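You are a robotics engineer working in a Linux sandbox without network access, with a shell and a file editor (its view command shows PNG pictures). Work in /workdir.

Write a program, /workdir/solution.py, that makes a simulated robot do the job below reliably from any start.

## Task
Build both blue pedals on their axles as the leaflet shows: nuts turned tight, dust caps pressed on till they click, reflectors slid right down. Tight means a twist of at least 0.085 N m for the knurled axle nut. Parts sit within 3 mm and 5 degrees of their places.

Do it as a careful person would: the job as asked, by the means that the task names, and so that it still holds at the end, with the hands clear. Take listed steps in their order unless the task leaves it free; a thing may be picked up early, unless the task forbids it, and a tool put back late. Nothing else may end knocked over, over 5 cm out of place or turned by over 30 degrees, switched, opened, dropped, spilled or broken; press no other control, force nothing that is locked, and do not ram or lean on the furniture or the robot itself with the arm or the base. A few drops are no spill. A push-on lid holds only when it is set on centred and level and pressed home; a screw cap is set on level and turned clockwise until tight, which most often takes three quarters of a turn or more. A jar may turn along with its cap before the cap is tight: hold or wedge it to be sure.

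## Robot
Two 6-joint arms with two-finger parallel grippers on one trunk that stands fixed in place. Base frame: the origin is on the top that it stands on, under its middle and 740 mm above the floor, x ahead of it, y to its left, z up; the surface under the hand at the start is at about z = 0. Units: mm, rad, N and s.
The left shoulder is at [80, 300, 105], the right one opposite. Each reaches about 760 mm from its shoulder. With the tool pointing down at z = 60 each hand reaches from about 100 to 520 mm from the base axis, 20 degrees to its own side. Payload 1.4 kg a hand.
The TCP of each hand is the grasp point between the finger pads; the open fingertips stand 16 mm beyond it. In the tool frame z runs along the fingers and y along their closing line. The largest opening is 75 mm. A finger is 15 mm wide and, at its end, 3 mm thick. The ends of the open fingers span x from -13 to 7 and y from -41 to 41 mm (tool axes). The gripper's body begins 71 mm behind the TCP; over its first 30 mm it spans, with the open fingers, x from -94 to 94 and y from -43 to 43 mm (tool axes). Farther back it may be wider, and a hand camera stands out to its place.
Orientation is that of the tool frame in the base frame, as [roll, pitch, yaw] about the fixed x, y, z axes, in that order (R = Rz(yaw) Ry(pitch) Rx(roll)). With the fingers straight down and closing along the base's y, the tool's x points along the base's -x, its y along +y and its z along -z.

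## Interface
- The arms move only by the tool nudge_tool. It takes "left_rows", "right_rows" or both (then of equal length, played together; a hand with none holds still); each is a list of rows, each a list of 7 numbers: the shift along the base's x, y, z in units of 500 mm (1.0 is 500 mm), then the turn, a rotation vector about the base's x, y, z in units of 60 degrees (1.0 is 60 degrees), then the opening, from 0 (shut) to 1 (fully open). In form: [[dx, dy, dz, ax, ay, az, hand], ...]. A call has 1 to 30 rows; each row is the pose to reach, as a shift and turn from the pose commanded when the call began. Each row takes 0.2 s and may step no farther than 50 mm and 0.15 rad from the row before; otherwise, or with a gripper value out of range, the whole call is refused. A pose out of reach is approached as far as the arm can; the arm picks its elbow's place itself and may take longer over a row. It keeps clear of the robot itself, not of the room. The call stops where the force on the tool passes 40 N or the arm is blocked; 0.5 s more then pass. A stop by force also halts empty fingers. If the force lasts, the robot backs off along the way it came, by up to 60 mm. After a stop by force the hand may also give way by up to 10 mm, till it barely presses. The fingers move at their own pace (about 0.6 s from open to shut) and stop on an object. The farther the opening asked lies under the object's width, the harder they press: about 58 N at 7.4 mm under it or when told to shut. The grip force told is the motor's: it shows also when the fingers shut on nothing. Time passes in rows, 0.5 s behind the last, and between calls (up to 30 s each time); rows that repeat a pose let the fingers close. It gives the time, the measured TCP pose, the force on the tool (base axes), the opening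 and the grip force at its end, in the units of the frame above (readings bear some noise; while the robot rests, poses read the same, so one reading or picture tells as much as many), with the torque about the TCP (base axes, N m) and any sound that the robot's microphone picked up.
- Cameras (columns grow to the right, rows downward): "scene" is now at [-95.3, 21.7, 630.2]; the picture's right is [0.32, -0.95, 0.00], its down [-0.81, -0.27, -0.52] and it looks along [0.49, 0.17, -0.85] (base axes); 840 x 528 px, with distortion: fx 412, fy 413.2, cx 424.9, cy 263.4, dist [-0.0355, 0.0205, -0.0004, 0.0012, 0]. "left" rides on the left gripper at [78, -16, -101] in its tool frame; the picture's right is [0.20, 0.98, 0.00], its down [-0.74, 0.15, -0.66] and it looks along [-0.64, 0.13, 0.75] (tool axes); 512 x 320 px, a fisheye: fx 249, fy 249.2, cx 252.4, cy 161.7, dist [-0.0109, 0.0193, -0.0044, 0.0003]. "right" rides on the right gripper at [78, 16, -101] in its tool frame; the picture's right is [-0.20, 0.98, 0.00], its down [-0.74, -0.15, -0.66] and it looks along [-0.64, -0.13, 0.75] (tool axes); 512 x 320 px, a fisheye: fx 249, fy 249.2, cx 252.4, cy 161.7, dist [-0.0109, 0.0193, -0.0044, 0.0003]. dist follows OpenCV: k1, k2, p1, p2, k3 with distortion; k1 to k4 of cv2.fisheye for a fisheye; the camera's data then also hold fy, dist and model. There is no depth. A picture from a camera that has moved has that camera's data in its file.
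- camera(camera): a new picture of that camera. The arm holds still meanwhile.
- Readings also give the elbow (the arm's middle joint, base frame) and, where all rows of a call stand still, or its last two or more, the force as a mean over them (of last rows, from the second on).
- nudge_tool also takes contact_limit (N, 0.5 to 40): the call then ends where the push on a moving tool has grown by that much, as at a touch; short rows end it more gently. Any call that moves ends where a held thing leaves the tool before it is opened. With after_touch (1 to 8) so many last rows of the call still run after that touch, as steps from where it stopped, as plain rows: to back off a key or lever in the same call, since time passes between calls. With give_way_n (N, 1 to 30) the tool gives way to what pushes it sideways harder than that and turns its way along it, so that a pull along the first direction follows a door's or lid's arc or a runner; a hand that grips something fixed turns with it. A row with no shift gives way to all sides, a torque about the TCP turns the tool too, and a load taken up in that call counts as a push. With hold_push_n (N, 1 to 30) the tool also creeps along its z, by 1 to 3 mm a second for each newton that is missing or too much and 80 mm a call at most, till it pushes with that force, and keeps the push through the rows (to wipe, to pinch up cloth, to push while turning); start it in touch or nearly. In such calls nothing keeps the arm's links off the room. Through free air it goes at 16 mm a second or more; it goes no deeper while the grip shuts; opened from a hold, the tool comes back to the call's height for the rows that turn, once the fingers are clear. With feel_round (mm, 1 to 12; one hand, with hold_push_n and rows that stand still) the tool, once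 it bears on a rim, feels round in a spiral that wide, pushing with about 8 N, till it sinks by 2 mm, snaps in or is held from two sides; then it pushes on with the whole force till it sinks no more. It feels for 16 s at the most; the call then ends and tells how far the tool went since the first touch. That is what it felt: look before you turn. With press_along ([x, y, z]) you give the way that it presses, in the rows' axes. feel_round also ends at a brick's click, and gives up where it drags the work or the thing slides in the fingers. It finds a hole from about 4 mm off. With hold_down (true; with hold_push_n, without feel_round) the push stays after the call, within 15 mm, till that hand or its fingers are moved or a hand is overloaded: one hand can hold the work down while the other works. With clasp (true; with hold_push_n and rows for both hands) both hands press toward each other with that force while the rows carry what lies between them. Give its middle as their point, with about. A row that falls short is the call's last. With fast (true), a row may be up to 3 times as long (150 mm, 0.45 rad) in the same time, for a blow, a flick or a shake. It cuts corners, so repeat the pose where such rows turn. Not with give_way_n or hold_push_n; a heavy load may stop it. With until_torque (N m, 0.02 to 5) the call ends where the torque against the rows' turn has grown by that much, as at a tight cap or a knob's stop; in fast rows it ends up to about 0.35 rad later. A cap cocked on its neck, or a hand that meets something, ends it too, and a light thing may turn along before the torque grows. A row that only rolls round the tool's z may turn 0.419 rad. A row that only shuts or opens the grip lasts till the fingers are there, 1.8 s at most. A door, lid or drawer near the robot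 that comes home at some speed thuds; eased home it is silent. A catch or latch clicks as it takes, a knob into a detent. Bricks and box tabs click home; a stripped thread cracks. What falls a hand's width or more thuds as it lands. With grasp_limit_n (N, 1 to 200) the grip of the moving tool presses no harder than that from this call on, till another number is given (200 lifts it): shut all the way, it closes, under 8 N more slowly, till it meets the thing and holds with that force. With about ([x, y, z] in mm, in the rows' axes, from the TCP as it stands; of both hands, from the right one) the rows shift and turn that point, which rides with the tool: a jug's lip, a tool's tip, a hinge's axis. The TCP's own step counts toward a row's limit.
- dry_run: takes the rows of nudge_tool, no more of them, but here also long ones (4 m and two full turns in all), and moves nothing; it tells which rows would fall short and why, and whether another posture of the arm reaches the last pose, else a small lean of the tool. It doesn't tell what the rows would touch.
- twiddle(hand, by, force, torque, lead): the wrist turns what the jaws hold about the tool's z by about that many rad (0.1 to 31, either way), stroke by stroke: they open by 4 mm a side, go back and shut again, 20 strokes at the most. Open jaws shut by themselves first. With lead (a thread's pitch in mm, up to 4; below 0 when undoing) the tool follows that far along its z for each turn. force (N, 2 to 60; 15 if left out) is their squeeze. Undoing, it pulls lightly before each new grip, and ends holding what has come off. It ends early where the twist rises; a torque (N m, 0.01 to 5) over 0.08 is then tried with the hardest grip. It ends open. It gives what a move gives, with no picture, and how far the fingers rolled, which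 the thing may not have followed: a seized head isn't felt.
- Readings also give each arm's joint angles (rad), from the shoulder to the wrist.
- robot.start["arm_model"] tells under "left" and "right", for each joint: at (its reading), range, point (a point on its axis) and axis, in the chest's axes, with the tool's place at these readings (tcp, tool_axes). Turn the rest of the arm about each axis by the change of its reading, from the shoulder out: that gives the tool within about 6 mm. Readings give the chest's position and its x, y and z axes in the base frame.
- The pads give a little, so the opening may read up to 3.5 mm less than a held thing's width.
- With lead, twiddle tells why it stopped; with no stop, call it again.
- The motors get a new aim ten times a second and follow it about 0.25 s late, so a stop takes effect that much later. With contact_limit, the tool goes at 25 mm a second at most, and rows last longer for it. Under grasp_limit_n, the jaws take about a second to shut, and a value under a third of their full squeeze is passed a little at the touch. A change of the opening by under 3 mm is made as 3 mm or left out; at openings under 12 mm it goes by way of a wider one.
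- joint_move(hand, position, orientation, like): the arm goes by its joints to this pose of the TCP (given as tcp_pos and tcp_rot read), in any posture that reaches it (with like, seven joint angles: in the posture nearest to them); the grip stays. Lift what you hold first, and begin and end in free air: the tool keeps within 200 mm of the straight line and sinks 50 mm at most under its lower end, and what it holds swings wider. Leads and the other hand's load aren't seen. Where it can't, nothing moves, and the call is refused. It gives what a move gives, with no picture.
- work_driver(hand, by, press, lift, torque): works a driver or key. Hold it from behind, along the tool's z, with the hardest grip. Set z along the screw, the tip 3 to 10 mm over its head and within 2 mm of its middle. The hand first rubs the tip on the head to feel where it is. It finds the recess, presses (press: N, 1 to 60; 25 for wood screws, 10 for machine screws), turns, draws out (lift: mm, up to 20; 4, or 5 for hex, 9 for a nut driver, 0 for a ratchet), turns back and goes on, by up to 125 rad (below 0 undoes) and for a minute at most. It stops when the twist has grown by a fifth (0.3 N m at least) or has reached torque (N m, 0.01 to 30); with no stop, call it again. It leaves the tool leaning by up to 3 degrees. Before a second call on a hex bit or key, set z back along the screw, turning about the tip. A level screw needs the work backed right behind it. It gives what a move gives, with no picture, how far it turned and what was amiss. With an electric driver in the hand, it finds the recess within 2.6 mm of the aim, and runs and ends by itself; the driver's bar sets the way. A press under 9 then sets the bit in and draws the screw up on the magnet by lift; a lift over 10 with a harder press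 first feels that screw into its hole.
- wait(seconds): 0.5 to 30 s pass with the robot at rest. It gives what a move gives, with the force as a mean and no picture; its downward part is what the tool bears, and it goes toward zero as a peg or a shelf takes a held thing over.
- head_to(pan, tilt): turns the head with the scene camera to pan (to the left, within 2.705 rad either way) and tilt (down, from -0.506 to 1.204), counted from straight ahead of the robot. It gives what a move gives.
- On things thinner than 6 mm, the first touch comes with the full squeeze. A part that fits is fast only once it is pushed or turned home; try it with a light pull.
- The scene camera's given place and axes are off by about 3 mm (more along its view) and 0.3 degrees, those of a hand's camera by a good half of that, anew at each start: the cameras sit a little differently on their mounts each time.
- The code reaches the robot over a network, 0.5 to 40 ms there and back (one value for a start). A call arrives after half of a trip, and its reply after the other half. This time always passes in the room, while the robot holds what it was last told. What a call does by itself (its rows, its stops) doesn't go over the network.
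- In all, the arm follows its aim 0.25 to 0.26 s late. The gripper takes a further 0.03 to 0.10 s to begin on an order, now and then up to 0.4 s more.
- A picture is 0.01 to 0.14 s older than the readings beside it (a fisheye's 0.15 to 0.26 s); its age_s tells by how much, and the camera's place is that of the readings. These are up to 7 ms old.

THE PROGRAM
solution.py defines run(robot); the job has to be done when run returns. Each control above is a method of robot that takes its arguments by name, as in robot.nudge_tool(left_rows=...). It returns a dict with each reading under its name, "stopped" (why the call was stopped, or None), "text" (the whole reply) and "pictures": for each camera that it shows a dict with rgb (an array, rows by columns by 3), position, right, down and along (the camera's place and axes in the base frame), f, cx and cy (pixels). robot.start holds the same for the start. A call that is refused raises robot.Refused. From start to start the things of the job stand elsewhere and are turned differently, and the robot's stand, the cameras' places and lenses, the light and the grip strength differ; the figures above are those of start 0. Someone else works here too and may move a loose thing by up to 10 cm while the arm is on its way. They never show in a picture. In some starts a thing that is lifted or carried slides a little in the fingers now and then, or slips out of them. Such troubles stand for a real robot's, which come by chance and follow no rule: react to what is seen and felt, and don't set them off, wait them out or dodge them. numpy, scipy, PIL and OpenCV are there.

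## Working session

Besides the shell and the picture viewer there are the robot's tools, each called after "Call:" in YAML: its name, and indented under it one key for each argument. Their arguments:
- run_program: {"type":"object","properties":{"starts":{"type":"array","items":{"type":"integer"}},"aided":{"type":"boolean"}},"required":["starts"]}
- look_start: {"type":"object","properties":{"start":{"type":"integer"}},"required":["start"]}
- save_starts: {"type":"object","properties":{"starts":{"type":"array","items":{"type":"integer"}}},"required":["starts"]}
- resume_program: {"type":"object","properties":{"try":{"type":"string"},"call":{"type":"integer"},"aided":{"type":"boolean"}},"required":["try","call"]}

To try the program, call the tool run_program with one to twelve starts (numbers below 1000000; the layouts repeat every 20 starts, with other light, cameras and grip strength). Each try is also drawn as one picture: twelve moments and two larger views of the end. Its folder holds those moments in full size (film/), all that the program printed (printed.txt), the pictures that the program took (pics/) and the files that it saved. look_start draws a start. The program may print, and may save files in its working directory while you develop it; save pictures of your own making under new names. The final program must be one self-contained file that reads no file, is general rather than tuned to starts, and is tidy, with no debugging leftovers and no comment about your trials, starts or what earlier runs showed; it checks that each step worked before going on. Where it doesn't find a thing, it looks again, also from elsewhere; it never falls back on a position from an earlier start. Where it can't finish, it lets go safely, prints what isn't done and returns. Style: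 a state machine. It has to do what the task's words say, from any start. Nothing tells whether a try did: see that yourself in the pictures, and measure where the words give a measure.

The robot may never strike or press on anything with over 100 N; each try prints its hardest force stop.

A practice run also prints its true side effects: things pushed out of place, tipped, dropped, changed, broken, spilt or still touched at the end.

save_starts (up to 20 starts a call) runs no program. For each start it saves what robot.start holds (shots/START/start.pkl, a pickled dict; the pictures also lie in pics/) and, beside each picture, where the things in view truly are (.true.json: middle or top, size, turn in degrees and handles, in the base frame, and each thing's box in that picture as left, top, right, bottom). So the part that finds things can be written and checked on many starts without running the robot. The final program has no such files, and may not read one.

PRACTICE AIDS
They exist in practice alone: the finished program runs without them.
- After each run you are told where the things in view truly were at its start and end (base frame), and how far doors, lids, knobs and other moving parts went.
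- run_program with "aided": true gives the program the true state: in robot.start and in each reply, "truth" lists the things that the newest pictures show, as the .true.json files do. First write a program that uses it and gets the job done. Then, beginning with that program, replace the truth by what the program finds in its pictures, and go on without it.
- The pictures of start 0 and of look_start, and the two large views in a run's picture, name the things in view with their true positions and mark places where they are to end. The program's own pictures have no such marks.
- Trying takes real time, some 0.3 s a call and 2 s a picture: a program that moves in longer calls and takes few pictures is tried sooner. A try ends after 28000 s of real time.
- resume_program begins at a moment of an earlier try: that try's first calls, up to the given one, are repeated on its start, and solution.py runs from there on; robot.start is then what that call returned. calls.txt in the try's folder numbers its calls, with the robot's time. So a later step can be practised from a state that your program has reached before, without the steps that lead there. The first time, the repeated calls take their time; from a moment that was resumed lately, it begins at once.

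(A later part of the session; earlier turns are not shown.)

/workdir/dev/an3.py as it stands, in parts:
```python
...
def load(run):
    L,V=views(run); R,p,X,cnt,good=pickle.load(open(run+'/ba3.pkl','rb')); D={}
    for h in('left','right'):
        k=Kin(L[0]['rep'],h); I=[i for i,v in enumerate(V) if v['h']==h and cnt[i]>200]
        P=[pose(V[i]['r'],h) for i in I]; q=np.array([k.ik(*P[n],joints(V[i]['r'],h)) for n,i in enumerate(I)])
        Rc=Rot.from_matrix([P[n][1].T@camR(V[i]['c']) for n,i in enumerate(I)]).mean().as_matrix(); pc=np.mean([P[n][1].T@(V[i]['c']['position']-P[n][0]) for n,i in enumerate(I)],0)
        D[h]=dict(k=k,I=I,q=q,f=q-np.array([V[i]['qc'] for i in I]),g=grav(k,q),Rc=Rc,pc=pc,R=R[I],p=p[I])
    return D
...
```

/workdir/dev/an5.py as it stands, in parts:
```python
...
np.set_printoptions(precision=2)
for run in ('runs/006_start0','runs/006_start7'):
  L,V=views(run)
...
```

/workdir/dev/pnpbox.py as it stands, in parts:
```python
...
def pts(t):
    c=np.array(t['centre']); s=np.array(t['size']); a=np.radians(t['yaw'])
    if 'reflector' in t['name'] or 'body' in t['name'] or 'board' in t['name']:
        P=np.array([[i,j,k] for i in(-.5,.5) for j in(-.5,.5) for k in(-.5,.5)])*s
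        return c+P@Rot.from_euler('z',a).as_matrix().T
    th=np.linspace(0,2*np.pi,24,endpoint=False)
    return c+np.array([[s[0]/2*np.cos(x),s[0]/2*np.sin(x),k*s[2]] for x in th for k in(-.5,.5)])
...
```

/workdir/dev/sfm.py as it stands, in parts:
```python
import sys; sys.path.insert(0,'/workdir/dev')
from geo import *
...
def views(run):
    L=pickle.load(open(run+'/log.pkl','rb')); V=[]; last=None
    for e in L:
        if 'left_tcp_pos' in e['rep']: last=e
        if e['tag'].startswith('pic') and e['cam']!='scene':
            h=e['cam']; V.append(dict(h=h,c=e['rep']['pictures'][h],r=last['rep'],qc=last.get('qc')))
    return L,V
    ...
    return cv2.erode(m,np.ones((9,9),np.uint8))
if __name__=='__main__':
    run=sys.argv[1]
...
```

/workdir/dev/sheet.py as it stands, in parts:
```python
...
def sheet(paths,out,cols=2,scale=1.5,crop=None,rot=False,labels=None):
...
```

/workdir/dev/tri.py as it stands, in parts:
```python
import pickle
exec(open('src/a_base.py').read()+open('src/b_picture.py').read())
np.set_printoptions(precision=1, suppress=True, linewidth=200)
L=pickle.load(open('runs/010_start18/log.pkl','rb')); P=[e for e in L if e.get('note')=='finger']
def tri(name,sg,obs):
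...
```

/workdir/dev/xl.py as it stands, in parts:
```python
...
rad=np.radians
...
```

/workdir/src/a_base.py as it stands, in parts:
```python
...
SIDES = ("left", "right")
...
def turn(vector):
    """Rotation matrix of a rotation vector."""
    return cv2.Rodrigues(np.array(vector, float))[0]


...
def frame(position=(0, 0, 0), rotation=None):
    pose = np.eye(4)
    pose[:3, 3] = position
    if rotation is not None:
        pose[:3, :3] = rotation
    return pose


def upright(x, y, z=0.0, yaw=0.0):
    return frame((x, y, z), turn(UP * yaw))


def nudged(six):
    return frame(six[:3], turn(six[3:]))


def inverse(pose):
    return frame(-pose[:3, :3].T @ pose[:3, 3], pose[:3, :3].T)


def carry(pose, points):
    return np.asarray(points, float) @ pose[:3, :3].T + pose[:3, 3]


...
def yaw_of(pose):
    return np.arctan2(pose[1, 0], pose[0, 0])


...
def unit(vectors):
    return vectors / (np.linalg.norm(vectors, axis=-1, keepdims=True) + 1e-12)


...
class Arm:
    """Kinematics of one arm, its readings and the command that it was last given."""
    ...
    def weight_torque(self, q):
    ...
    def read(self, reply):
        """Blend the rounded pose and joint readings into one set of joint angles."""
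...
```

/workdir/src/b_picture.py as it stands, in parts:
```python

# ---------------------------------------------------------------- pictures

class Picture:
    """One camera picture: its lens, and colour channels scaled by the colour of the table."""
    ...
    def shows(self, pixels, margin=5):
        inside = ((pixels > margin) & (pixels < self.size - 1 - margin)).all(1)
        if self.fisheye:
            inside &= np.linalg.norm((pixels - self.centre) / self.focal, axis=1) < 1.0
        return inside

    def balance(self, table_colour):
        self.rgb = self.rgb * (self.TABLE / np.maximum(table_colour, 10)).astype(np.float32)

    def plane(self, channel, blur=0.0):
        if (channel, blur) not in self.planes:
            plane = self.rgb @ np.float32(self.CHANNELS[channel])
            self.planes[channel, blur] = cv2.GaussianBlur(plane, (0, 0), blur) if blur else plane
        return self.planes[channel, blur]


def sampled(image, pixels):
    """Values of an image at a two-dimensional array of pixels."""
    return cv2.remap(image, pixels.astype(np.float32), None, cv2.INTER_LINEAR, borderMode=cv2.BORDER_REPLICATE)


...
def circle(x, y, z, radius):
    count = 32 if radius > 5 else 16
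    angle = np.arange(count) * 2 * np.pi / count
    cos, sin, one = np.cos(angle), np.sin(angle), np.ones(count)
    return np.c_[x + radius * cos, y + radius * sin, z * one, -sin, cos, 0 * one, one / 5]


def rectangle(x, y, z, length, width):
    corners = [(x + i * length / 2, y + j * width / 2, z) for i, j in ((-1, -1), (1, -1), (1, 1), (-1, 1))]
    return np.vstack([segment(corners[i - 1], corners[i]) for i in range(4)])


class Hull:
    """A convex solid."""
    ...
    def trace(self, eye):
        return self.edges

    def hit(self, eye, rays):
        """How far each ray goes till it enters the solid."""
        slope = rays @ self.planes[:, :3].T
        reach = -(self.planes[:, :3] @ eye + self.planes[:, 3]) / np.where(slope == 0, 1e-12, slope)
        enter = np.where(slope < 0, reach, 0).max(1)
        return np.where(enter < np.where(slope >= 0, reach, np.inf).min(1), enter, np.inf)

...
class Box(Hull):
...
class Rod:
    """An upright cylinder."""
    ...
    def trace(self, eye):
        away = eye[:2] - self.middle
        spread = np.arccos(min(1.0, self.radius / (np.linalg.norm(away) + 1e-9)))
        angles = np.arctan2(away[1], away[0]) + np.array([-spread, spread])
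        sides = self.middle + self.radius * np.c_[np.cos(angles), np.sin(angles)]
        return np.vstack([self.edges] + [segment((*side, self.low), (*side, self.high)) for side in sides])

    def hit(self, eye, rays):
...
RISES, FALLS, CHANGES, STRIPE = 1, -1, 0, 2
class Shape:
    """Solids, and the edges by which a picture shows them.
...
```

```bash
cd /workdir; cat > src/d_world.py <<'E'


# ---------------------------------------------------------------- what is known of the room

class Thing:
    """A shape at a pose on its carrier: the table (None), a hand (its side) or another thing."""

    def __init__(self, kind, shape, base, carrier=None):
        self.kind, self.shape, self.base, self.carrier = kind, shape, base, carrier


class Edges:
    """Edge samples of several things in one picture."""

    def __init__(self, table):
        self.points, self.tangents, self.weights = table[:, :3], table[:, 3:6], table[:, 6]
        self.channels, self.kinds, self.owners = table[:, 7:].astype(int).T
        self.count = len(table)

    def values(self, picture, pixels, blur=0.0):
        """Each sample's own channel at its row of pixels."""
        values = np.zeros(pixels.shape[:2], np.float32)
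        for index, channel in enumerate(Picture.CHANNELS):
            chosen = self.channels == index
            if chosen.any():
                values[chosen] = sampled(picture.plane(channel, blur), pixels[chosen])
        return values

    def responses(self, step, stripe):
        kinds = self.kinds[:, None]
        return np.select([kinds == STRIPE, kinds == CHANGES], [stripe, 0.7 * np.abs(step)], kinds * step)


class World:
    """One Gaussian estimate of the arms' errors, the cameras' mounts and the things' poses."""

    ARM_ERRORS = {"zero": ([0.0] * 6, [0.02, 0.015, 0.025, 0.04, 0.035, 0.04]),
                  "flex": ([0, 0.0008, 0.002, 0.003, 0, 0], [1e-6, 0.0005, 0.001, 0.003, 1e-6, 1e-6]),
                  "play": ([0.4, 0.06, 0.03, 0.05, 0.14, 0.1], [0.15, 0.03, 0.03, 0.04, 0.06, 0.06]),
                  "foot": ([5.0, 0, -2, 0, -0.01, 0], [6, 4, 4, 0.008, 0.012, 0.001]),
                  "mount": ([0.0] * 6, [1.8, 1.8, 1.8, 0.003, 0.003, 0.003]),
                  "slack": ([0.0] * 6, [0.0012, 0.0007, 0.0008, 0.0012, 0.0012, 0.0012])}
    CONTRAST = 22.0

    def __init__(self, start):
        self.arms = {side: Arm(start, side) for side in SIDES}
        self.x, self.covariance, self.blocks = np.zeros(0), np.zeros((0, 0)), {}
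        self.things, self.mounts, self.fingers, self.table_colours = [], {}, {}, {}
        self.forget("scene", [3, 3, 4, 0.005, 0.005, 0.005])
        for side, arm in self.arms.items():
            for name, (mean, spread) in self.ARM_ERRORS.items():
                self.forget((side, name), spread, mean)
            self.mounts[side] = inverse(arm.pose(arm.q)) @ Picture(side, start["pictures"][side]).told
            self.fingers[side] = [Thing("finger", FINGERS[sign], frame(), side) for sign in (-1, 1)]

    # ---- the estimate

    def forget(self, key, spread, mean=0.0):
        """Start a block of six unknowns afresh."""
        if key not in self.blocks:
            self.blocks[key] = np.arange(6) + len(self.x)
            self.x, self.covariance = np.pad(self.x, (0, 6)), np.pad(self.covariance, (0, 6))
        block = self.blocks[key]
        self.x[block] = mean
        self.covariance[block], self.covariance[:, block] = 0, 0
        self.covariance[block, block] = np.square(spread) + 1e-12

    def loosen(self, key, spread):
        block = self.blocks[key]
        self.covariance[block, block] += np.square(spread)

    def moved(self, side, turned):
        """The small errors of the joints change as these turn."""
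        block, spread = self.blocks[side, "slack"], np.array(self.ARM_ERRORS["slack"][1])
        kept = np.exp(-np.minimum(np.abs(turned) / 0.03, 0.12) - np.abs(turned).max() / 0.4)
        self.x[block] *= kept
        self.covariance[block] *= kept[:, None]
        self.covariance[:, block] *= kept
        self.loosen((side, "slack"), spread * np.sqrt(1 - kept ** 2))

    def put(self, thing, base, spread, carrier=None):
        thing.base, thing.carrier = base, carrier
        self.forget(thing, spread)
        if thing not in self.things:
            self.things.append(thing)
        return thing

    def hand_over(self, thing, carrier, spread):
        """Let another carrier take a thing where it is."""
        self.put(thing, inverse(self.pose(carrier)) @ self.pose(thing), spread, carrier)

    # ---- poses

    def foot(self, side, x):
        place = self.arms[side].foot
        return frame(place) @ nudged(x[self.blocks[side, "foot"]]) @ frame(-place)

    def joint_errors(self, side, q, lag, x):
        zero, flex, play, slack = (x[self.blocks[side, name]] for name in ("zero", "flex", "play", "slack"))
        return zero + slack + flex * self.arms[side].weight_torque(q) + play * np.clip(lag, -Arm.FRICTION, Arm.FRICTION)

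    def tool_at(self, side, q, lag=0.0, x=None):
        """True pose of the tool at these joint readings."""
        x = self.x if x is None else x
        return self.foot(side, x) @ self.arms[side].pose(q + self.joint_errors(side, q, lag, x))

    def joints_for(self, side, goal, seed=None):
        """Joint readings at which the tool truly has this pose, or None."""
        q = self.arms[side].joints_for(inverse(self.foot(side, self.x)) @ goal, seed)
        return None if q is None else q - self.joint_errors(side, q, 0.0, self.x)

    def pose(self, what, x=None):
        """Pose of the table (None), a hand, a thing or the camera that took a picture."""
        x = self.x if x is None else x
        if what is None:
            return frame()
        if isinstance(what, str):
            return self.tool_at(what, self.arms[what].q, self.arms[what].lag, x)
        if isinstance(what, Thing):
            own = nudged(x[self.blocks[what]]) if what in self.blocks else frame()
            return self.pose(what.carrier, x) @ what.base @ own
        if what.name == "scene":
            return what.told @ nudged(x[self.blocks["scene"]])
        return self.pose(what.name, x) @ self.mount(what.name, x)

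    def mount(self, side, x=None):
        return self.mounts[side] @ nudged((self.x if x is None else x)[self.blocks[side, "mount"]])

    def slopes(self, what, known):
        """How the pose of something shifts and turns with each unknown."""
        if what in known:
            return known[what]
        slopes, pose = np.zeros((6, len(self.x))), self.pose(what)
        keys, carrier = [], None
        if isinstance(what, str):
            keys = [(what, name) for name in self.ARM_ERRORS if name != "mount"]
        elif isinstance(what, Thing):
            keys, carrier = [what] * (what in self.blocks), what.carrier
        elif what is not None:
            keys, carrier = (["scene"], None) if what.name == "scene" else ([(what.name, "mount")], what.name)
        if carrier is not None:
            slopes += self.slopes(carrier, known)
            slopes[:3] += np.cross(slopes[3:].T, pose[:3, 3] - self.pose(carrier)[:3, 3]).T
        for index in (index for key in keys for index in self.blocks[key]):
            x = self.x.copy()
            x[index] += 1e-6
            other = self.pose(what, x)
            spin = other[:3, :3] @ pose[:3, :3].T
            slopes[:, index] = np.r_[other[:3, 3] - pose[:3, 3], spin[2, 1], spin[0, 2], spin[1, 0]] * 1e6
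        known[what] = slopes
        return slopes

    # ---- seeing

    def picture(self, name, data):
        picture = Picture(name, data)
        for side in SIDES:
            for finger, sign in zip(self.fingers[side], (-1, 1)):
                finger.base = frame((0, sign * self.arms[side].width / 2, 0))
        grid = np.mgrid[150:500:14, -250:330:14, 0:1].reshape(3, -1).T
        camera = self.pose(picture)
        pixels = picture.pixels(carry(inverse(camera), grid))
        pixels = pixels[picture.shows(pixels, 20)]
        pixels = pixels[np.isinf(self.depth(picture, picture.rays(pixels), self.x))]
        if len(pixels) > 150:
            self.table_colours[name] = np.median(sampled(picture.rgb, pixels[None])[0], axis=0)
        picture.balance(self.table_colours.get(name, Picture.TABLE))
        return picture

    def depth(self, picture, rays, x):
        """How far rays of a camera go till they meet a known thing."""
        camera, depth = self.pose(picture, x), np.full(len(rays), np.inf)
        for thing in self.things + self.fingers.get(picture.name, []):
            view = inverse(self.pose(thing, x)) @ camera
            depth = np.minimum(depth, thing.shape.hit(view[:3, 3], rays @ view[:3, :3].T))
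        return depth

    @staticmethod
    def projected(picture, view, points, tangents):
        """Pixels of edge points, and the way in across each edge."""
        pixels = picture.pixels(carry(view, points))
        along = unit(picture.pixels(carry(view, points + 0.05 * tangents)) - pixels)
        return pixels, np.c_[along[:, 1], -along[:, 0]]

    def edges(self, picture, things, x):
        """The edge samples that a picture should show of these things."""
        tables, rays, needs = [np.zeros((0, 10))], [np.zeros((0, 3, 3))], [np.zeros((0, 3))]
        probes = np.array([-2.2, 0.35, 2.2, -0.35])[:, None]
        for owner, thing in enumerate(things):
            shape, view = thing.shape, inverse(self.pose(picture, x)) @ self.pose(thing, x)
            eye = inverse(view)[:3, 3]
            groups = [(np.vstack([solid.trace(eye) for solid in solids]), channel, kind, solids)
                      for solids, channel, kind in shape.outlines]
            groups += [(loop[unit(eye - loop[:, :3])[:, 2] > 0.2], channel, kind, None)
                       for loop, channel, kind in shape.marks]
            for table, channel, kind, solids in groups:
                pixels, inward = self.projected(picture, view, table[:, :3], table[:, 3:6])
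                shown = picture.shows(pixels)
                table, pixels, inward = table[shown], pixels[shown], inward[shown]
                fan = picture.rays((pixels[:, None] + probes * inward[:, None]).reshape(-1, 2))
                far = np.linalg.norm(table[:, :3] - eye, axis=1)
                need, fan = far[:, None] * [0.96, 0.985, 0.96], fan.reshape(-1, 4, 3)
                if solids:
                    own = shape.hit(eye, fan.reshape(-1, 3) @ view[:3, :3], solids).reshape(-1, 4)
                    flip = np.isfinite(own[:, 0])
                    table[flip, 3:6] *= -1
                    own[flip], fan[flip] = own[flip][:, [2, 3, 0, 1]], fan[flip][:, [2, 3, 0, 1]]
                    need[:, 1:] = own[:, 1:3] - 0.5
                    rim = (np.isfinite(own) == [False, True, True, False]).all(1)
                    table, fan, need = table[rim], fan[rim], need[rim]
                labels = (list(Picture.CHANNELS).index(channel), kind, owner)
                tables.append(np.c_[table, np.tile(labels, (len(table), 1))])
                rays.append(fan[:, :3])
                needs.append(need)
        depth = self.depth(picture, np.vstack(rays).reshape(-1, 3), x).reshape(-1, 3)
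        return Edges(np.vstack(tables)[(depth > np.vstack(needs)).all(1)])

    def linearised(self, picture, things, edges, x, known):
        """Pixels of edge samples, the way in, their range, and their slopes by each unknown."""
        camera = self.pose(picture, x)
        pixels, inward = np.zeros((2, edges.count, 2))
        ranges, slopes = np.zeros(edges.count), np.zeros((edges.count, 2, len(x)))
        for owner, thing in enumerate(things):
            own, pose = edges.owners == owner, self.pose(thing, x)
            pixels[own], inward[own] = self.projected(picture, inverse(camera) @ pose,
                                                      edges.points[own], edges.tangents[own])
            points = carry(pose, edges.points[own])
            ranges[own] = np.linalg.norm(points - camera[:3, 3], axis=1)
            gradient = np.stack([picture.pixels(carry(inverse(camera), points + step)) - pixels[own]
                                 for step in np.eye(3) * 0.01], axis=2) * 100
            for what, origin, sign in ((thing, pose[:3, 3], 1), (picture, camera[:3, 3], -1)):
                lever = np.cross((points - origin)[:, None], gradient)
                slopes[own] += sign * np.concatenate([gradient, lever], axis=2) @ self.slopes(what, known)
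        return pixels, inward, ranges, slopes

    def search(self, picture, edges, pixels, inward, slopes):
        """The likeliest of many random tries, from coarse to fine, in units of the spread."""
        share = edges.weights / edges.weights.sum()
        _, sizes, modes = np.linalg.svd((slopes * np.sqrt(share)[:, None, None]).reshape(-1, slopes.shape[2]),
                                        full_matrices=False)
        sizes, modes = sizes[:8], modes[:8]
        if sizes[0] < 1.0:
            return np.zeros(slopes.shape[2])
        random, shifts = np.random.default_rng(0), (slopes @ modes.T).astype(np.float32)
        blur, best, spread = max(1.0, sizes[0] / 3.5), np.zeros((1, len(sizes))), np.full(len(sizes), 1.3)
        for _ in range(3 + 2 * int(np.log2(blur) + 0.7)):
            tries = np.vstack([best, best[random.integers(len(best), size=700)]
                               + random.normal(size=(700, len(sizes))) * spread * (sizes > blur / 5)])
            places = pixels[:, None] + (shifts @ tries.T.astype(np.float32)).transpose(0, 2, 1)
            outer, middle, inner = (edges.values(picture, places + step * (blur + 0.5) * inward[:, None],
                                                 round(blur * 0.8, 1)) for step in (-1, 0, 1))
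            fits = edges.responses(inner - outer, 3 * (2 * middle - inner - outer)) / self.CONTRAST
            scores = 2.5 * edges.weights @ np.tanh(np.maximum(fits, -0.3)) - (tries ** 2).sum(1) / 2
            best = tries[np.argsort(-scores)[:12]]
            spread, blur = np.minimum(0.6, 0.8 * blur / (sizes + 1e-9)), max(1.0, blur / 1.5)
        return best[0] @ modes

    def offsets(self, picture, edges, pixels, inward, reach):
        """How far in from each sample the picture has its edge, and how plainly."""
        steps = np.arange(-reach - 3, reach + 3.1, 0.5)
        line = pixels[:, None] + steps[:, None] * inward[:, None]
        along = (inward[:, ::-1] * [1, -1])[:, None]
        profile = sum(edges.values(picture, line + side * along) for side in (-1, 0, 1)) / 3
        response = edges.responses(6 * gaussian_filter1d(profile, 1.3, order=1),
                                   -30 * gaussian_filter1d(profile, 2.0, order=2)) / self.CONTRAST
        before, here, after = response[:, 5:-7], response[:, 6:-6], response[:, 7:-5]
        merit = np.where((here > before) & (here >= after), np.tanh(here / 1.5), 0)
        peak = np.arange(edges.count), (merit * np.exp(-(steps[6:-6] / reach) ** 2)).argmax(1)
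        bend = np.minimum(before + after - 2 * here, -1e-6)
        offsets = (steps[6:-6] + 0.25 * (before - after) / bend)[peak]
        return np.clip(offsets, -reach, reach), np.clip(2.2 * merit[peak] - 0.25, 0, 1)

    def fit(self, picture, things):
        """Fit things to a picture: the estimate, its covariance, and each thing's match and evidence."""
        root, known = np.linalg.cholesky(self.covariance), {}
        z, information = np.zeros(len(self.x)), np.eye(len(self.x))
        match, evidence = np.zeros((2, len(things)))
        for reach in (None, 3.5, 2.5, 2.0):
            x = self.x + root @ z
            if reach != 2.0:
                edges = self.edges(picture, things, x)
            if edges.count < 4:
                return self.x, self.covariance, match * 0, evidence * 0
            pixels, inward, ranges, slopes = self.linearised(picture, things, edges, x, known)
            if reach is None:
                z = self.search(picture, edges, pixels, inward, slopes @ root)
                continue
            offsets, plain = self.offsets(picture, edges, pixels, inward, reach)
            rows = np.einsum("ij,ijk->ik", inward, slopes) @ root
            noise = np.hypot(0.25, 0.15 * picture.focal[0] / ranges)
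            targets, misses = offsets + rows @ z, offsets
            for scale in (reach, reach / 2, reach / 3.5):
                weights = edges.weights * plain / noise ** 2 / (1 + (misses / scale) ** 2) ** 2
                information = np.eye(len(z)) + rows.T @ (rows * weights[:, None])
                z = np.linalg.solve(information, rows.T @ (weights * targets))
                misses = targets - rows @ z
            evidence = np.bincount(edges.owners, edges.weights, len(things))
            hits = edges.weights * plain * np.exp(-(misses / (2.5 * noise)) ** 2)
            match = np.bincount(edges.owners, hits, len(things)) / (evidence + 1e-9)
        covariance = root @ np.linalg.solve(information, root.T)
        return self.x + root @ z, (covariance + covariance.T) / 2, match, evidence

    def observe(self, picture, things, least=0.45):
        """Take in what a picture shows of things; tells how well each one matched."""
        x, covariance, match, evidence = self.fit(picture, things)
        good = [thing for thing, value in zip(things, match) if value > least]
        if good and (evidence[match <= least] > 0).any():
            x, covariance, _, _ = self.fit(picture, good)
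        if good:
            self.x, self.covariance = x, covariance
        return dict(zip(things, zip(match, evidence)))
E
cat > dev/shapes0.py <<'E'
def make_shapes(d):
    S={}
    def finger(sg):
        m=lambda pts:Hull([(x,sg*y,z) for x,y,z in pts])
        far=lambda z:d['f_far']+d['f_slope']*(z-16); n=d['f_near']
        tip=m([(x,y,z) for z,t in((16,d['f_t0']),(d['f_z1'],d['f_t1'])) for x in(n,far(z)) for y in(0,t)])
        main=m([(x,y,z) for z,t in((d['f_z1'],d['f_t1']),(-48,d['f_t2'])) for x in(n,far(z)) for y in(0,t)])
        root=Box(-20,sg*11,60,30,-75,-48); rack=Box(-20,-sg*10,62,65,-75,-61)
        return Shape([tip,main,root,rack],[([tip,main],'wood',FALLS)])
    S['finger-1']=finger(-1); S['finger1']=finger(1)
    H=d['j_h']; A=d['j_a']
    collars=[Rod(s*A,0,d['j_cd'],H,d['j_ch']) for s in(-1,1)]
    shafts=[Rod(s*A,0,d['j_sd'],d['j_ch'],d['j_sh']) for s in(-1,1)]
    tips=[Rod(s*A,0,d['j_td'],d['j_sh'],d['j_th']) for s in(-1,1)]
    posts=[Box(s*d['j_px'],t*d['j_py'],d['j_pl'],d['j_pw'],H,d['j_ph']) for s in(-1,1) for t in(-1,1)]
    screws=np.vstack([circle(s*d['j_sx'],t*d['j_sy'],H+d['j_sz'],d['j_sr']) for s in(-1,0,1) for t in(-1,1)]); screws[:,6]*=.5
    S['jig']=Shape([Box(0,0,d['j_l'],d['j_w'],0,H)]+collars+shafts+tips+posts,[(collars,'wood',FALLS),(tips,'wood',CHANGES)],
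       [(rectangle(0,0,H,d['j_l'],d['j_w']),'wood',RISES),(screws,'blue',RISES)]+[(rectangle(*p.middle[:2],d['j_ph'],d['j_pl'],d['j_pw']),'wood',RISES) for p in posts])
    S['rack']=Shape([Box(0,0,d['r_l'],d['r_w'],0,d['r_h']),Box(0,0,d['r_bl'],d['r_bw'],0,d['r_bh'])]+[Rod(x,0,17,0,13) for x in(-165,-110,110,165)],[],
       [(rectangle(0,0,d['r_h'],d['r_l'],d['r_w']),'wood',RISES),(rectangle(0,0,d['r_bh'],d['r_bl'],d['r_bw']),'wood',RISES)])
    b=Box(0,0,d['o_l'],d['o_w'],0,d['o_h']); S['reflector']=Shape([b],[([b],'orange',RISES)],[(rectangle(0,0,d['o_h'],d['o_l'],d['o_w']),'wood',RISES)])
    for k,D,h in(('red',22,8),('green',19,7)):
        S[k]=Shape([Rod(0,0,D,0,h)],[],[(circle(0,0,d[k+'_z'],d[k+'_r']),k,STRIPE),(circle(0,0,d[k+'_bz'],d[k+'_b']),'light',FALLS)])
    r=Rod(0,0,d['n_d'],0,d['n_h']); S['nut']=Shape([r],[],[(circle(0,0,d['n_h'],d['n_d']/2),'blue',RISES),(circle(0,0,d['n_bz'],d['n_b']),'light',FALLS)])
    r=[Rod(0,0,d['c_d'],0,d['c_h1']),Rod(0,0,d['c_d2'],d['c_h1'],d['c_h'])]; S['cap']=Shape(r,[(r,'wood',FALLS)])
    so=[Rod(0,0,d['b_d1'],0,d['b_z1']),Rod(0,0,d['b_d2'],d['b_z1'],d['b_z2']),Rod(0,0,d['b_d3'],d['b_z2'],d['b_h']),
        Box(0,0,d['b_ci']*2,d['b_bw'],d['b_l0'],d['b_l1']),Box(0,0,d['b_ci']*2,d['b_bw'],d['b_u0'],d['b_u1'])]
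    so+=[Box(s*(d['b_ci']+d['b_co'])/2,0,d['b_co']-d['b_ci'],d['b_cw'],d['b_c0'],d['b_c1']) for s in(-1,1)]
    S['body']=Shape(so,[(so,'blue',RISES)],[(circle(0,0,d['b_bz'],d['b_br']),'light',FALLS)]+[(rectangle(s*d['b_sx'],0,d['b_c1'],d['b_sl'],d['b_sw']),'light',FALLS) for s in(-1,1)])
    return S
DIMS=dict(f_near=7,f_far=2,f_slope=.58,f_t0=2,f_z1=0,f_t1=4.5,f_t2=22,
 j_h=19,j_a=70,j_cd=16.5,j_ch=32,j_sd=12,j_sh=107,j_td=8,j_th=128,j_px=108,j_py=17.5,j_pl=12,j_pw=6,j_ph=47,j_sx=121,j_sy=23,j_sz=.5,j_sr=4,j_l=260,j_w=64,
 r_l=370,r_w=36,r_h=4,r_bl=150,r_bw=36,r_bh=24,o_l=7,o_w=16,o_h=64,red_z=8,red_r=8.6,red_b=6.3,red_bz=8,green_z=7,green_r=6.9,green_b=4.3,green_bz=7,
 n_d=18,n_h=11,n_b=4.5,n_bz=11,c_d=27,c_h1=19.5,c_d2=24.5,c_h=21,
 b_d1=30,b_z1=12,b_d2=22,b_z2=67,b_d3=27,b_h=78,b_ci=31,b_co=43.5,b_bw=15.5,b_l0=2,b_l1=12,b_u0=55,b_u1=65,b_cw=23,b_c0=0,b_c1=66,b_bz=75.5,b_br=6.6,b_sx=38,b_sl=8,b_sw=17)
import os,json
if os.path.exists('/workdir/dev/dims.json'): DIMS.update(json.load(open('/workdir/dev/dims.json')))
SHAPES=make_shapes(DIMS); FINGERS={s:SHAPES[f'finger{s}'] for s in(-1,1)}
E
cat > dev/lib.py <<'E'
import pickle,sys,time
for f in('src/a_base.py','src/b_picture.py','dev/shapes0.py','src/d_world.py'): exec(compile(open('/workdir/'+f).read(),f,'exec'))
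sys.path.insert(0,'/workdir/dev'); from sheet import sheet
np.set_printoptions(precision=2, suppress=True, linewidth=200)
def overlay(w,pic,things,scale=2,crop=None,x=None):
    x=w.x if x is None else x
    im=(255*np.clip(pic.rgb[:,:,::-1]/255,0,1)**.8).astype(np.uint8); o=np.zeros(2)
    if crop is not None:
        x0,y0,x1,y1=[int(v) for v in crop]; im=cv2.copyMakeBorder(im,200,200,200,200,0)[y0+200:y1+200,x0+200:x1+200]; o=np.array([x0,y0])
    im=cv2.resize(im,None,fx=scale,fy=scale,interpolation=cv2.INTER_CUBIC)
    E=w.edges(pic,things,x)
    if E.count:
        px,inw,_,_=w.linearised(pic,things,E,x,{}); off,pl=w.offsets(pic,E,px,inw,2.5)
        for p,d,s in zip(px,off,pl):
            c=(0,255,0) if abs(d)<.7 and s>.4 else (0,255,255) if s>.4 else (0,0,255)
            cv2.circle(im,tuple((((p-o+.5)*scale-.5)*16).astype(int).tolist()),14,c,-1,cv2.LINE_AA,4)
    return im
E
cat > dev/fitdims.py <<'E'
from lib import *
import sfm
L,V=sfm.views('runs/006_start0'); R,p,X,cnt,good=pickle.load(open('runs/006_start0/ba3.pkl','rb'))
w=World(L[0]['rep']); rad=np.radians; FREE=[3,3,.01,1e-4,1e-4,.03]
add=lambda k,base,sp=FREE,c=None:w.put(Thing(k,SHAPES[k],None),base,sp,c)
jig=add('jig',upright(385,60,0,rad(90))); rack=add('rack',upright(254.6,17,0,rad(89.5)))
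sm=[.4,.4,.01,.005,.005,.02]
for x in(-54,-18,18,54): add('reflector',upright(x,0,5),sm,rack)
for k,x in(('red',110),('green',165)):
    for s in(-1,1): add(k,upright(s*x,0,13),[.5,.5,.01,1e-4,1e-4,1e-4],rack)
for k,x,y,a in(('body',165,217,153),('body',258,-205,177),('nut',448,201,0),('nut',427,-150,0),('cap',286,262,0),('cap',476,-131,0)): add(k,upright(x,y,0,rad(a)))
pics=[]
for i,v in enumerate(V):
    if cnt[i]<200: continue
    w.arms[v['h']].read(v['r']); pic=w.picture(v['h'],v['c']); pic.name='scene'; pic.told=frame(p[i],R[i]); pic.h=v['h']; pics.append(pic)
w.forget('scene',[1e-4]*6)
def hold(pic):
    w.fingers['scene']=[Thing('finger',FINGERS[s],pic.told@inverse(w.mounts[pic.h])@frame((0,s*37.5,0))) for s in(-1,1)]
def raw(shape,eye): return np.vstack([s.trace(eye) for so,_,_ in shape.outlines for s in so]+[m[0] for m in shape.marks])[:,:3]
if __name__=='__main__':
  names=[n for n in DIMS if not n.startswith('f_')]; d0=dict(DIMS); pre=dict(jig='j_',rack='r_',reflector='o_',red='red_',green='green_',nut='n_',cap='c_',body='b_')
  fixed=sys.argv[1].split(',') if len(sys.argv)>1 else []
  P0=w.covariance.copy(); nx=len(w.x); cam=np.zeros((len(pics),6))
  for it,reach in enumerate((3.5,3,2.5,2,2)):
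    S=make_shapes(DIMS); S2={n:make_shapes({**DIMS,n:DIMS[n]+.003}) for n in names}
    for t in w.things: t.shape=S[t.kind]
    n=nx+len(names); Hs=np.zeros((n,n)); g=np.zeros(n); per=[]; st={}
    for ip,pic in enumerate(pics):
        hold(pic); E=w.edges(pic,w.things,w.x); px,inw,rg,sl=w.linearised(pic,w.things,E,w.x,{}); off,pl=w.offsets(pic,E,px,inw,reach)
        A=np.c_[np.einsum('ij,ijk->ik',inw,sl),np.zeros((E.count,len(names)))]
        for o,t in enumerate(w.things):
            m=E.owners==o
            if not m.any(): continue
            view=inverse(pic.told)@w.pose(t); eye=inverse(view)[:3,3]; r0=raw(t.shape,eye)
            idx=np.linalg.norm(E.points[m][:,None]-r0[None],axis=2).argmin(1)
            for j,nm in enumerate(names):
                if nm.startswith(pre[t.kind]):
                    r1=raw(S2[nm][t.kind],eye)
                    if len(r1)==len(r0) and np.abs(r1-r0).max()<.02: A[m,nx+j]=((pic.pixels(carry(view,r1[idx]))-px[m])*inw[m]).sum(1)/.003
            st.setdefault(t.kind,[]).append(np.c_[off[m],pl[m]])
        W=E.weights*pl/np.hypot(.3,.1*249/rg)**2/(1+(off/(reach/3))**2)**2
        b=w.blocks['scene']; C=A[:,b].copy(); A[:,b]=0; pr=np.diag(1/np.array([.3,.3,.3,.001,.001,.001])**2)
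        Hc=np.linalg.inv(C.T@(C*W[:,None])+pr); B=A.T@(C*W[:,None]); gc=C.T@(W*off)-pr@cam[ip]
        Hs+=A.T@(A*W[:,None])-B@Hc@B.T; g+=A.T@(W*off)-B@Hc@gc; per.append((Hc,B,gc))
    pr=np.r_[1/np.diag(P0),[1e6 if k in fixed else 1/1.0**2 for k in names]]; cur=np.r_[w.x,[DIMS[k]-d0[k] for k in names]]; cur[:78]=0
    Cv=np.linalg.inv(Hs+np.diag(pr)); dx=Cv@(g-pr*cur); w.x[78:]+=dx[78:nx]
    for j,k in enumerate(names): DIMS[k]+=dx[nx+j]
    for ip,(Hc,B,gc) in enumerate(per): c=Hc@(gc-B.T@dx); cam[ip]+=c; pics[ip].told=pics[ip].told@nudged(c)
    print(it,{k:(round(float(np.median(np.abs(np.vstack(v)[:,0]))),2),round(float(np.vstack(v)[:,1].mean()),2)) for k,v in st.items()})
  print(', '.join('%s %.2f%s'%(k,DIMS[k],'?' if Cv[nx+j,nx+j]>.3**2 else '') for j,k in enumerate(names)))
  for t in w.things: print(t.kind,(t.base@nudged(w.x[w.blocks[t]]))[:2,3],round(np.degrees(yaw_of(w.pose(t))),1),end='; ')
  json.dump(DIMS,open('dev/dims_new.json','w')); pickle.dump((w.x,[q.told for q in pics]),open('dev/fitted.pkl','wb'))
  ims=[]
  for i in(5,52): hold(pics[i]); ims.append(overlay(w,pics[i],w.things+w.fingers['scene'],3)[::-1,::-1][300:])
  sheet(ims,'v/a.png',1,1)
E
export OMP_NUM_THREADS=1 OPENBLAS_NUM_THREADS=1; time python3 dev/fitdims.py
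```

```text
0 {'jig': (0.56, 0.94), 'rack': (0.44, 0.93), 'reflector': (0.6, 0.97), 'red': (0.35, 0.97), 'green': (0.39, 0.97), 'body': (0.57, 0.96), 'nut': (0.4, 0.8), 'cap': (0.33, 1.0)}
1 {'jig': (0.28, 0.94), 'rack': (0.12, 0.94), 'reflector': (0.36, 0.97), 'red': (0.16, 0.97), 'green': (0.18, 0.96), 'body': (0.2, 0.96), 'nut': (0.21, 0.79), 'cap': (0.12, 1.0)}
2 {'jig': (0.27, 0.94), 'rack': (0.11, 0.94), 'reflector': (0.32, 0.97), 'red': (0.17, 0.97), 'green': (0.17, 0.96), 'body': (0.17, 0.96), 'nut': (0.2, 0.79), 'cap': (0.12, 1.0)}
3 {'jig': (0.25, 0.93), 'rack': (0.11, 0.93), 'reflector': (0.31, 0.96), 'red': (0.17, 0.96), 'green': (0.17, 0.95), 'body': (0.17, 0.95), 'nut': (0.2, 0.79), 'cap': (0.13, 1.0)}
4 {'jig': (0.23, 0.93), 'rack': (0.11, 0.93), 'reflector': (0.3, 0.96), 'red': (0.17, 0.96), 'green': (0.17, 0.95), 'body': (0.17, 0.95), 'nut': (0.19, 0.79), 'cap': (0.13, 1.0)}
j_h 19.43, j_a 70.23, j_cd 14.92, j_ch 30.67?, j_sd 12.00?, j_sh 105.84, j_td 7.77, j_th 128.01, j_px 107.24, j_py 18.32, j_pl 12.08, j_pw 5.55, j_ph 49.86, j_sx 121.19, j_sy 22.92, j_sz 0.95, j_sr 3.73, j_l 259.84, j_w 63.66, r_l 370.09, r_w 35.70, r_h 4.95, r_bl 150.18, r_bw 36.05, r_bh 23.68, o_l 6.99, o_w 15.62, o_h 62.86, red_z 7.89, red_r 8.50, red_b 6.15, red_bz 7.28, green_z 7.02, green_r 6.63, green_b 4.10, green_bz 6.09, n_d 16.87, n_h 10.21, n_b 3.69, n_bz 9.94, c_d 26.31, c_h1 19.17, c_d2 25.55, c_h 19.45, b_d1 27.99, b_z1 10.52, b_d2 19.62, b_z2 70.12, b_d3 26.32, b_h 77.95, b_ci 30.36, b_co 43.00, b_bw 15.62, b_l0 0.73, b_l1 7.67, b_u0 56.58, b_u1 63.94, b_cw 23.73, b_c0 0.86, b_c1 64.12, b_bz 75.39, b_br 5.72, b_sx 37.21, b_sl 8.04, b_sw 16.71
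jig [385.31  60.  ] 89.9; rack [255.09  17.18] 89.5; reflector [-54.08  -0.2 ] 89.0; reflector [-18.13  -0.23] 89.3; reflector [17.94 -0.19] 89.9; reflector [54.04 -0.25] 89.3; red [-110.16   -0.07] 89.5; red [110.1   -0.13] 89.5; green [-165.16   -0.02] 89.5; green [165.25  -0.09] 89.5; body [165.22 217.62] 153.4; body [ 257.89 -204.64] 176.7; nut [448.86 201.74] -0.0; nut [ 427.61 -150.74] -0.0; cap [286.08 262.96] 0.0; cap [ 476.71 -131.  ] -0.0; 
real	0m36.604s
user	0m34.819s
sys	0m0.765s
```

View /workdir/v/a.png

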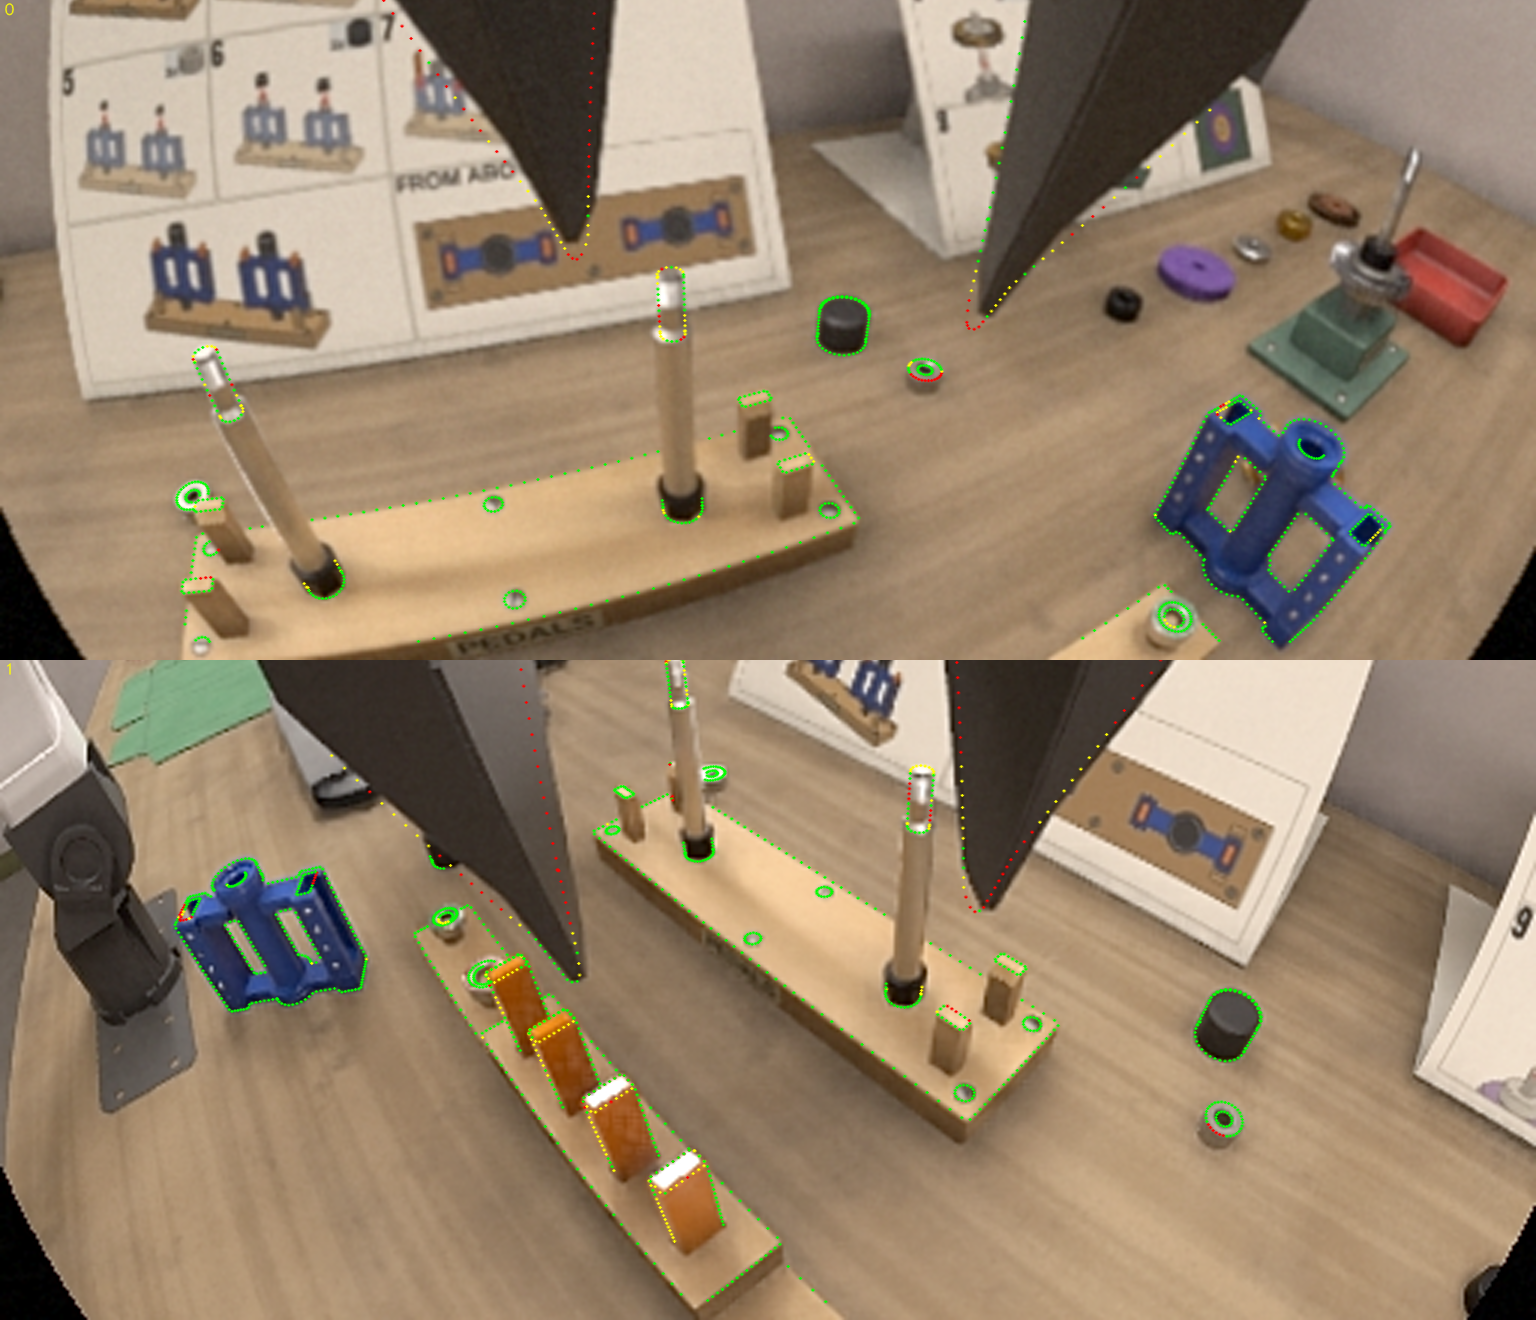

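```bash
cd /workdir; cp dev/dims_new.json dev/dims.json; python3 - <<'E'
import re,json
s=open('dev/shapes0.py').read()
a=s.index("        far=lambda"); b=s.index("        root=Box")
s=s[:a]+"""        n=d['f_near']; rings=[(d['f_z0'],d['f_x0'],d['f_t0']),(6,d['f_x1'],d['f_t1']),(-6,d['f_x2'],d['f_t2']),(-48,d['f_x3'],d['f_t3'])]
        hs=[m([(x,y,z) for z,far,t in rings[i:i+2] for x in(n,far) for y in(0,t)]) for i in range(3)]
"""+s[b:]
s=s.replace("Shape([tip,main,root,rack],[([tip,main],'wood',FALLS)])","Shape(hs+[root,rack],[(hs,'wood',FALLS)])")
s=s.replace("f_near=7,f_far=2,f_slope=.58,f_t0=2,f_z1=0,f_t1=4.5,f_t2=22,","f_near=6.5,f_z0=15,f_x0=2,f_t0=1.8,f_x1=-5,f_t1=3.3,f_x2=-13,f_t2=6.5,f_x3=-45,f_t3=22,")
open('dev/shapes0.py','w').write(s)
d=json.load(open('dev/dims.json')); json.dump({k:v for k,v in d.items() if not k.startswith('f_')},open('dev/dims.json','w'))
E
cat > dev/fitfing.py <<'E'
from lib import *
def raw(shape): return np.vstack([s.edges for so,_,_ in shape.outlines for s in so])[:,:3]
G=[]
for run in ['data/s%d'%s for s in range(20)]+['runs/010_start18']:
    L=pickle.load(open(run+'/log.pkl','rb'))
    for h in SIDES:
        w=World(L[0]['rep']); P=[e for e in L if e.get('cam')==h]; P=P[:3] if len(P)<10 else P
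        pics=[]
        for e in P:
            for a in w.arms.values(): a.q=e['q'][a.side]; a.command=e['c'][a.side]; a.width=e['w'][a.side]
            pics.append((w.picture(h,e['rep']['pictures'][h]),e['w'][h]))
        G.append((w,h,pics,np.zeros(6)))
names=[n for n in DIMS if n.startswith('f_')]; d0=dict(DIMS); pr=np.diag(1/np.array(World.ARM_ERRORS['mount'][1])**2)
for it,reach in enumerate((10,8,6,4,3,2.5,2,2)):
    S=make_shapes(DIMS); S2={n:make_shapes({**DIMS,n:DIMS[n]+.003}) for n in names}
    Hs=np.eye(len(names))/9; g=-np.array([DIMS[n]-d0[n] for n in names])/9; per=[]; st=[]
    for w,h,pics,m in G:
        b=w.blocks[h,'mount']; w.x[b]=m; As=[];Cs=[];Ws=[];Os=[]; known={}
        for pic,wd in pics:
            for f,s in zip(w.fingers[h],(-1,1)): f.shape=S[f'finger{s}']; f.base=frame((0,s*wd/2,0))
            E=w.edges(pic,w.fingers[h],w.x); px,inw,rg,sl=w.linearised(pic,w.fingers[h],E,w.x,known); off,pl=w.offsets(pic,E,px,inw,reach)
            A=np.zeros((E.count,len(names)))
            for o,(f,s) in enumerate(zip(w.fingers[h],(-1,1))):
                k=E.owners==o; view=inverse(w.pose(pic))@w.pose(f); r0=raw(f.shape); idx=np.linalg.norm(E.points[k][:,None]-r0[None],axis=2).argmin(1)
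                for j,nm in enumerate(names):
                    r1=raw(S2[nm][f'finger{s}'])
                    if len(r1)==len(r0) and np.abs(r1-r0).max()<.02: A[k,j]=((pic.pixels(carry(view,r1[idx]))-px[k])*inw[k]).sum(1)/.003
            As.append(A); Cs.append(np.einsum('ij,ijk->ik',inw,sl)[:,b]); Ws.append(E.weights*pl/.4**2/(1+(off/(reach/2))**2)**2/3); Os.append(off); st.append(np.c_[off,pl,E.points[:,2]])
        A,C,W,off=np.vstack(As),np.vstack(Cs),np.concatenate(Ws),np.concatenate(Os)
        Hc=np.linalg.inv(C.T@(C*W[:,None])+pr); B=A.T@(C*W[:,None]); gc=C.T@(W*off)-pr@m
        Hs+=A.T@(A*W[:,None])-B@Hc@B.T; g+=A.T@(W*off)-B@Hc@gc; per.append((Hc,B,gc))
    dx=np.linalg.solve(Hs,g)
    for j,k in enumerate(names): DIMS[k]+=dx[j]
    for (w,h,pics,m),(Hc,B,gc) in zip(G,per): m+=Hc@(gc-B.T@dx)
    st=np.vstack(st); print(it,np.median(np.abs(st[:,0])).round(2),st[:,1].mean().round(2),np.array([DIMS[n] for n in names]))
print(names,np.sqrt(np.diag(np.linalg.inv(Hs))))
for h in SIDES:
    M=np.array([m for w,hh,p,m in G if hh==h])*[1,1,1,1e3,1e3,1e3]; print(h,M.mean(0),M.std(0))
print('post sd',np.sqrt(np.diag(per[0][0]))*[1,1,1,1e3,1e3,1e3])
print('by z',[(z,np.round(np.median(np.abs(st[abs(st[:,2]-z)<4,0])),2)) for z in range(-44,16,8)])
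json.dump(DIMS,open('dev/dims_new.json','w'))
ims=[]
for gi,k in((0,1),(40,3),(41,0)):
    w,h,pics,m=G[gi]; pic,wd=pics[k]
    for f,s in zip(w.fingers[h],(-1,1)): f.base=frame((0,s*wd/2,0))
    ims.append(overlay(w,pic,w.fingers[h],2,(110,90,410,260)))
sheet(ims,'v/a.png',3,1)
E
export OMP_NUM_THREADS=1 OPENBLAS_NUM_THREADS=1; time python3 dev/fitfing.py
```

```text
0 2.58 0.97 [ 10.    11.41   2.61   2.35  -5.     3.82 -15.66   4.87 -43.52  20.9 ]
1 0.61 0.97 [  7.3   13.03  -2.79   2.71 -10.61   4.26 -19.69   5.45 -48.15  21.42]
2 0.35 0.97 [  7.45  14.48  -3.26   2.67 -11.45   4.39 -20.62   5.76 -49.05  21.92]
3 0.3 0.95 [  7.5   15.46  -3.2    2.63 -12.22   4.55 -21.17   5.97 -49.91  22.4 ]
4 0.27 0.94 [  7.52  16.15  -3.15   2.64 -12.78   4.67 -21.55   6.13 -50.75  22.77]
5 0.25 0.94 [  7.52  16.55  -3.13   2.64 -13.12   4.75 -21.77   6.23 -51.4   22.99]
6 0.23 0.93 [  7.51  16.74  -3.1    2.64 -13.26   4.8  -21.89   6.27 -51.81  23.11]
7 0.22 0.93 [  7.59  16.87  -3.02   2.64 -13.3    4.82 -13.     6.3  -51.95  23.18]
['f_near', 'f_z0', 'f_x0', 'f_t0', 'f_x1', 'f_t1', 'f_x2', 'f_t2', 'f_x3', 'f_t3'] [0.15 0.14 0.25 0.06 0.21 0.05 3.   0.06 0.39 0.09]
left [ 1.38 -2.72  2.72  0.76  1.33  0.97] [1.06 1.02 2.05 0.66 0.61 0.85]
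right [ 0.27 -0.69  0.55  0.03  0.11 -0.26] [0.8  1.09 2.05 0.73 0.61 1.3 ]
post sd [0.39 0.3  0.25 2.36 2.7  1.65]
by z [(-44, np.float64(0.26)), (-36, np.float64(0.15)), (-28, np.float64(0.23)), (-20, np.float64(0.37)), (-12, np.float64(0.44)), (-4, np.float64(0.4)), (4, np.float64(0.16)), (12, np.float64(0.12))]
real	0m19.855s
user	0m19.070s
sys	0m0.342s
```

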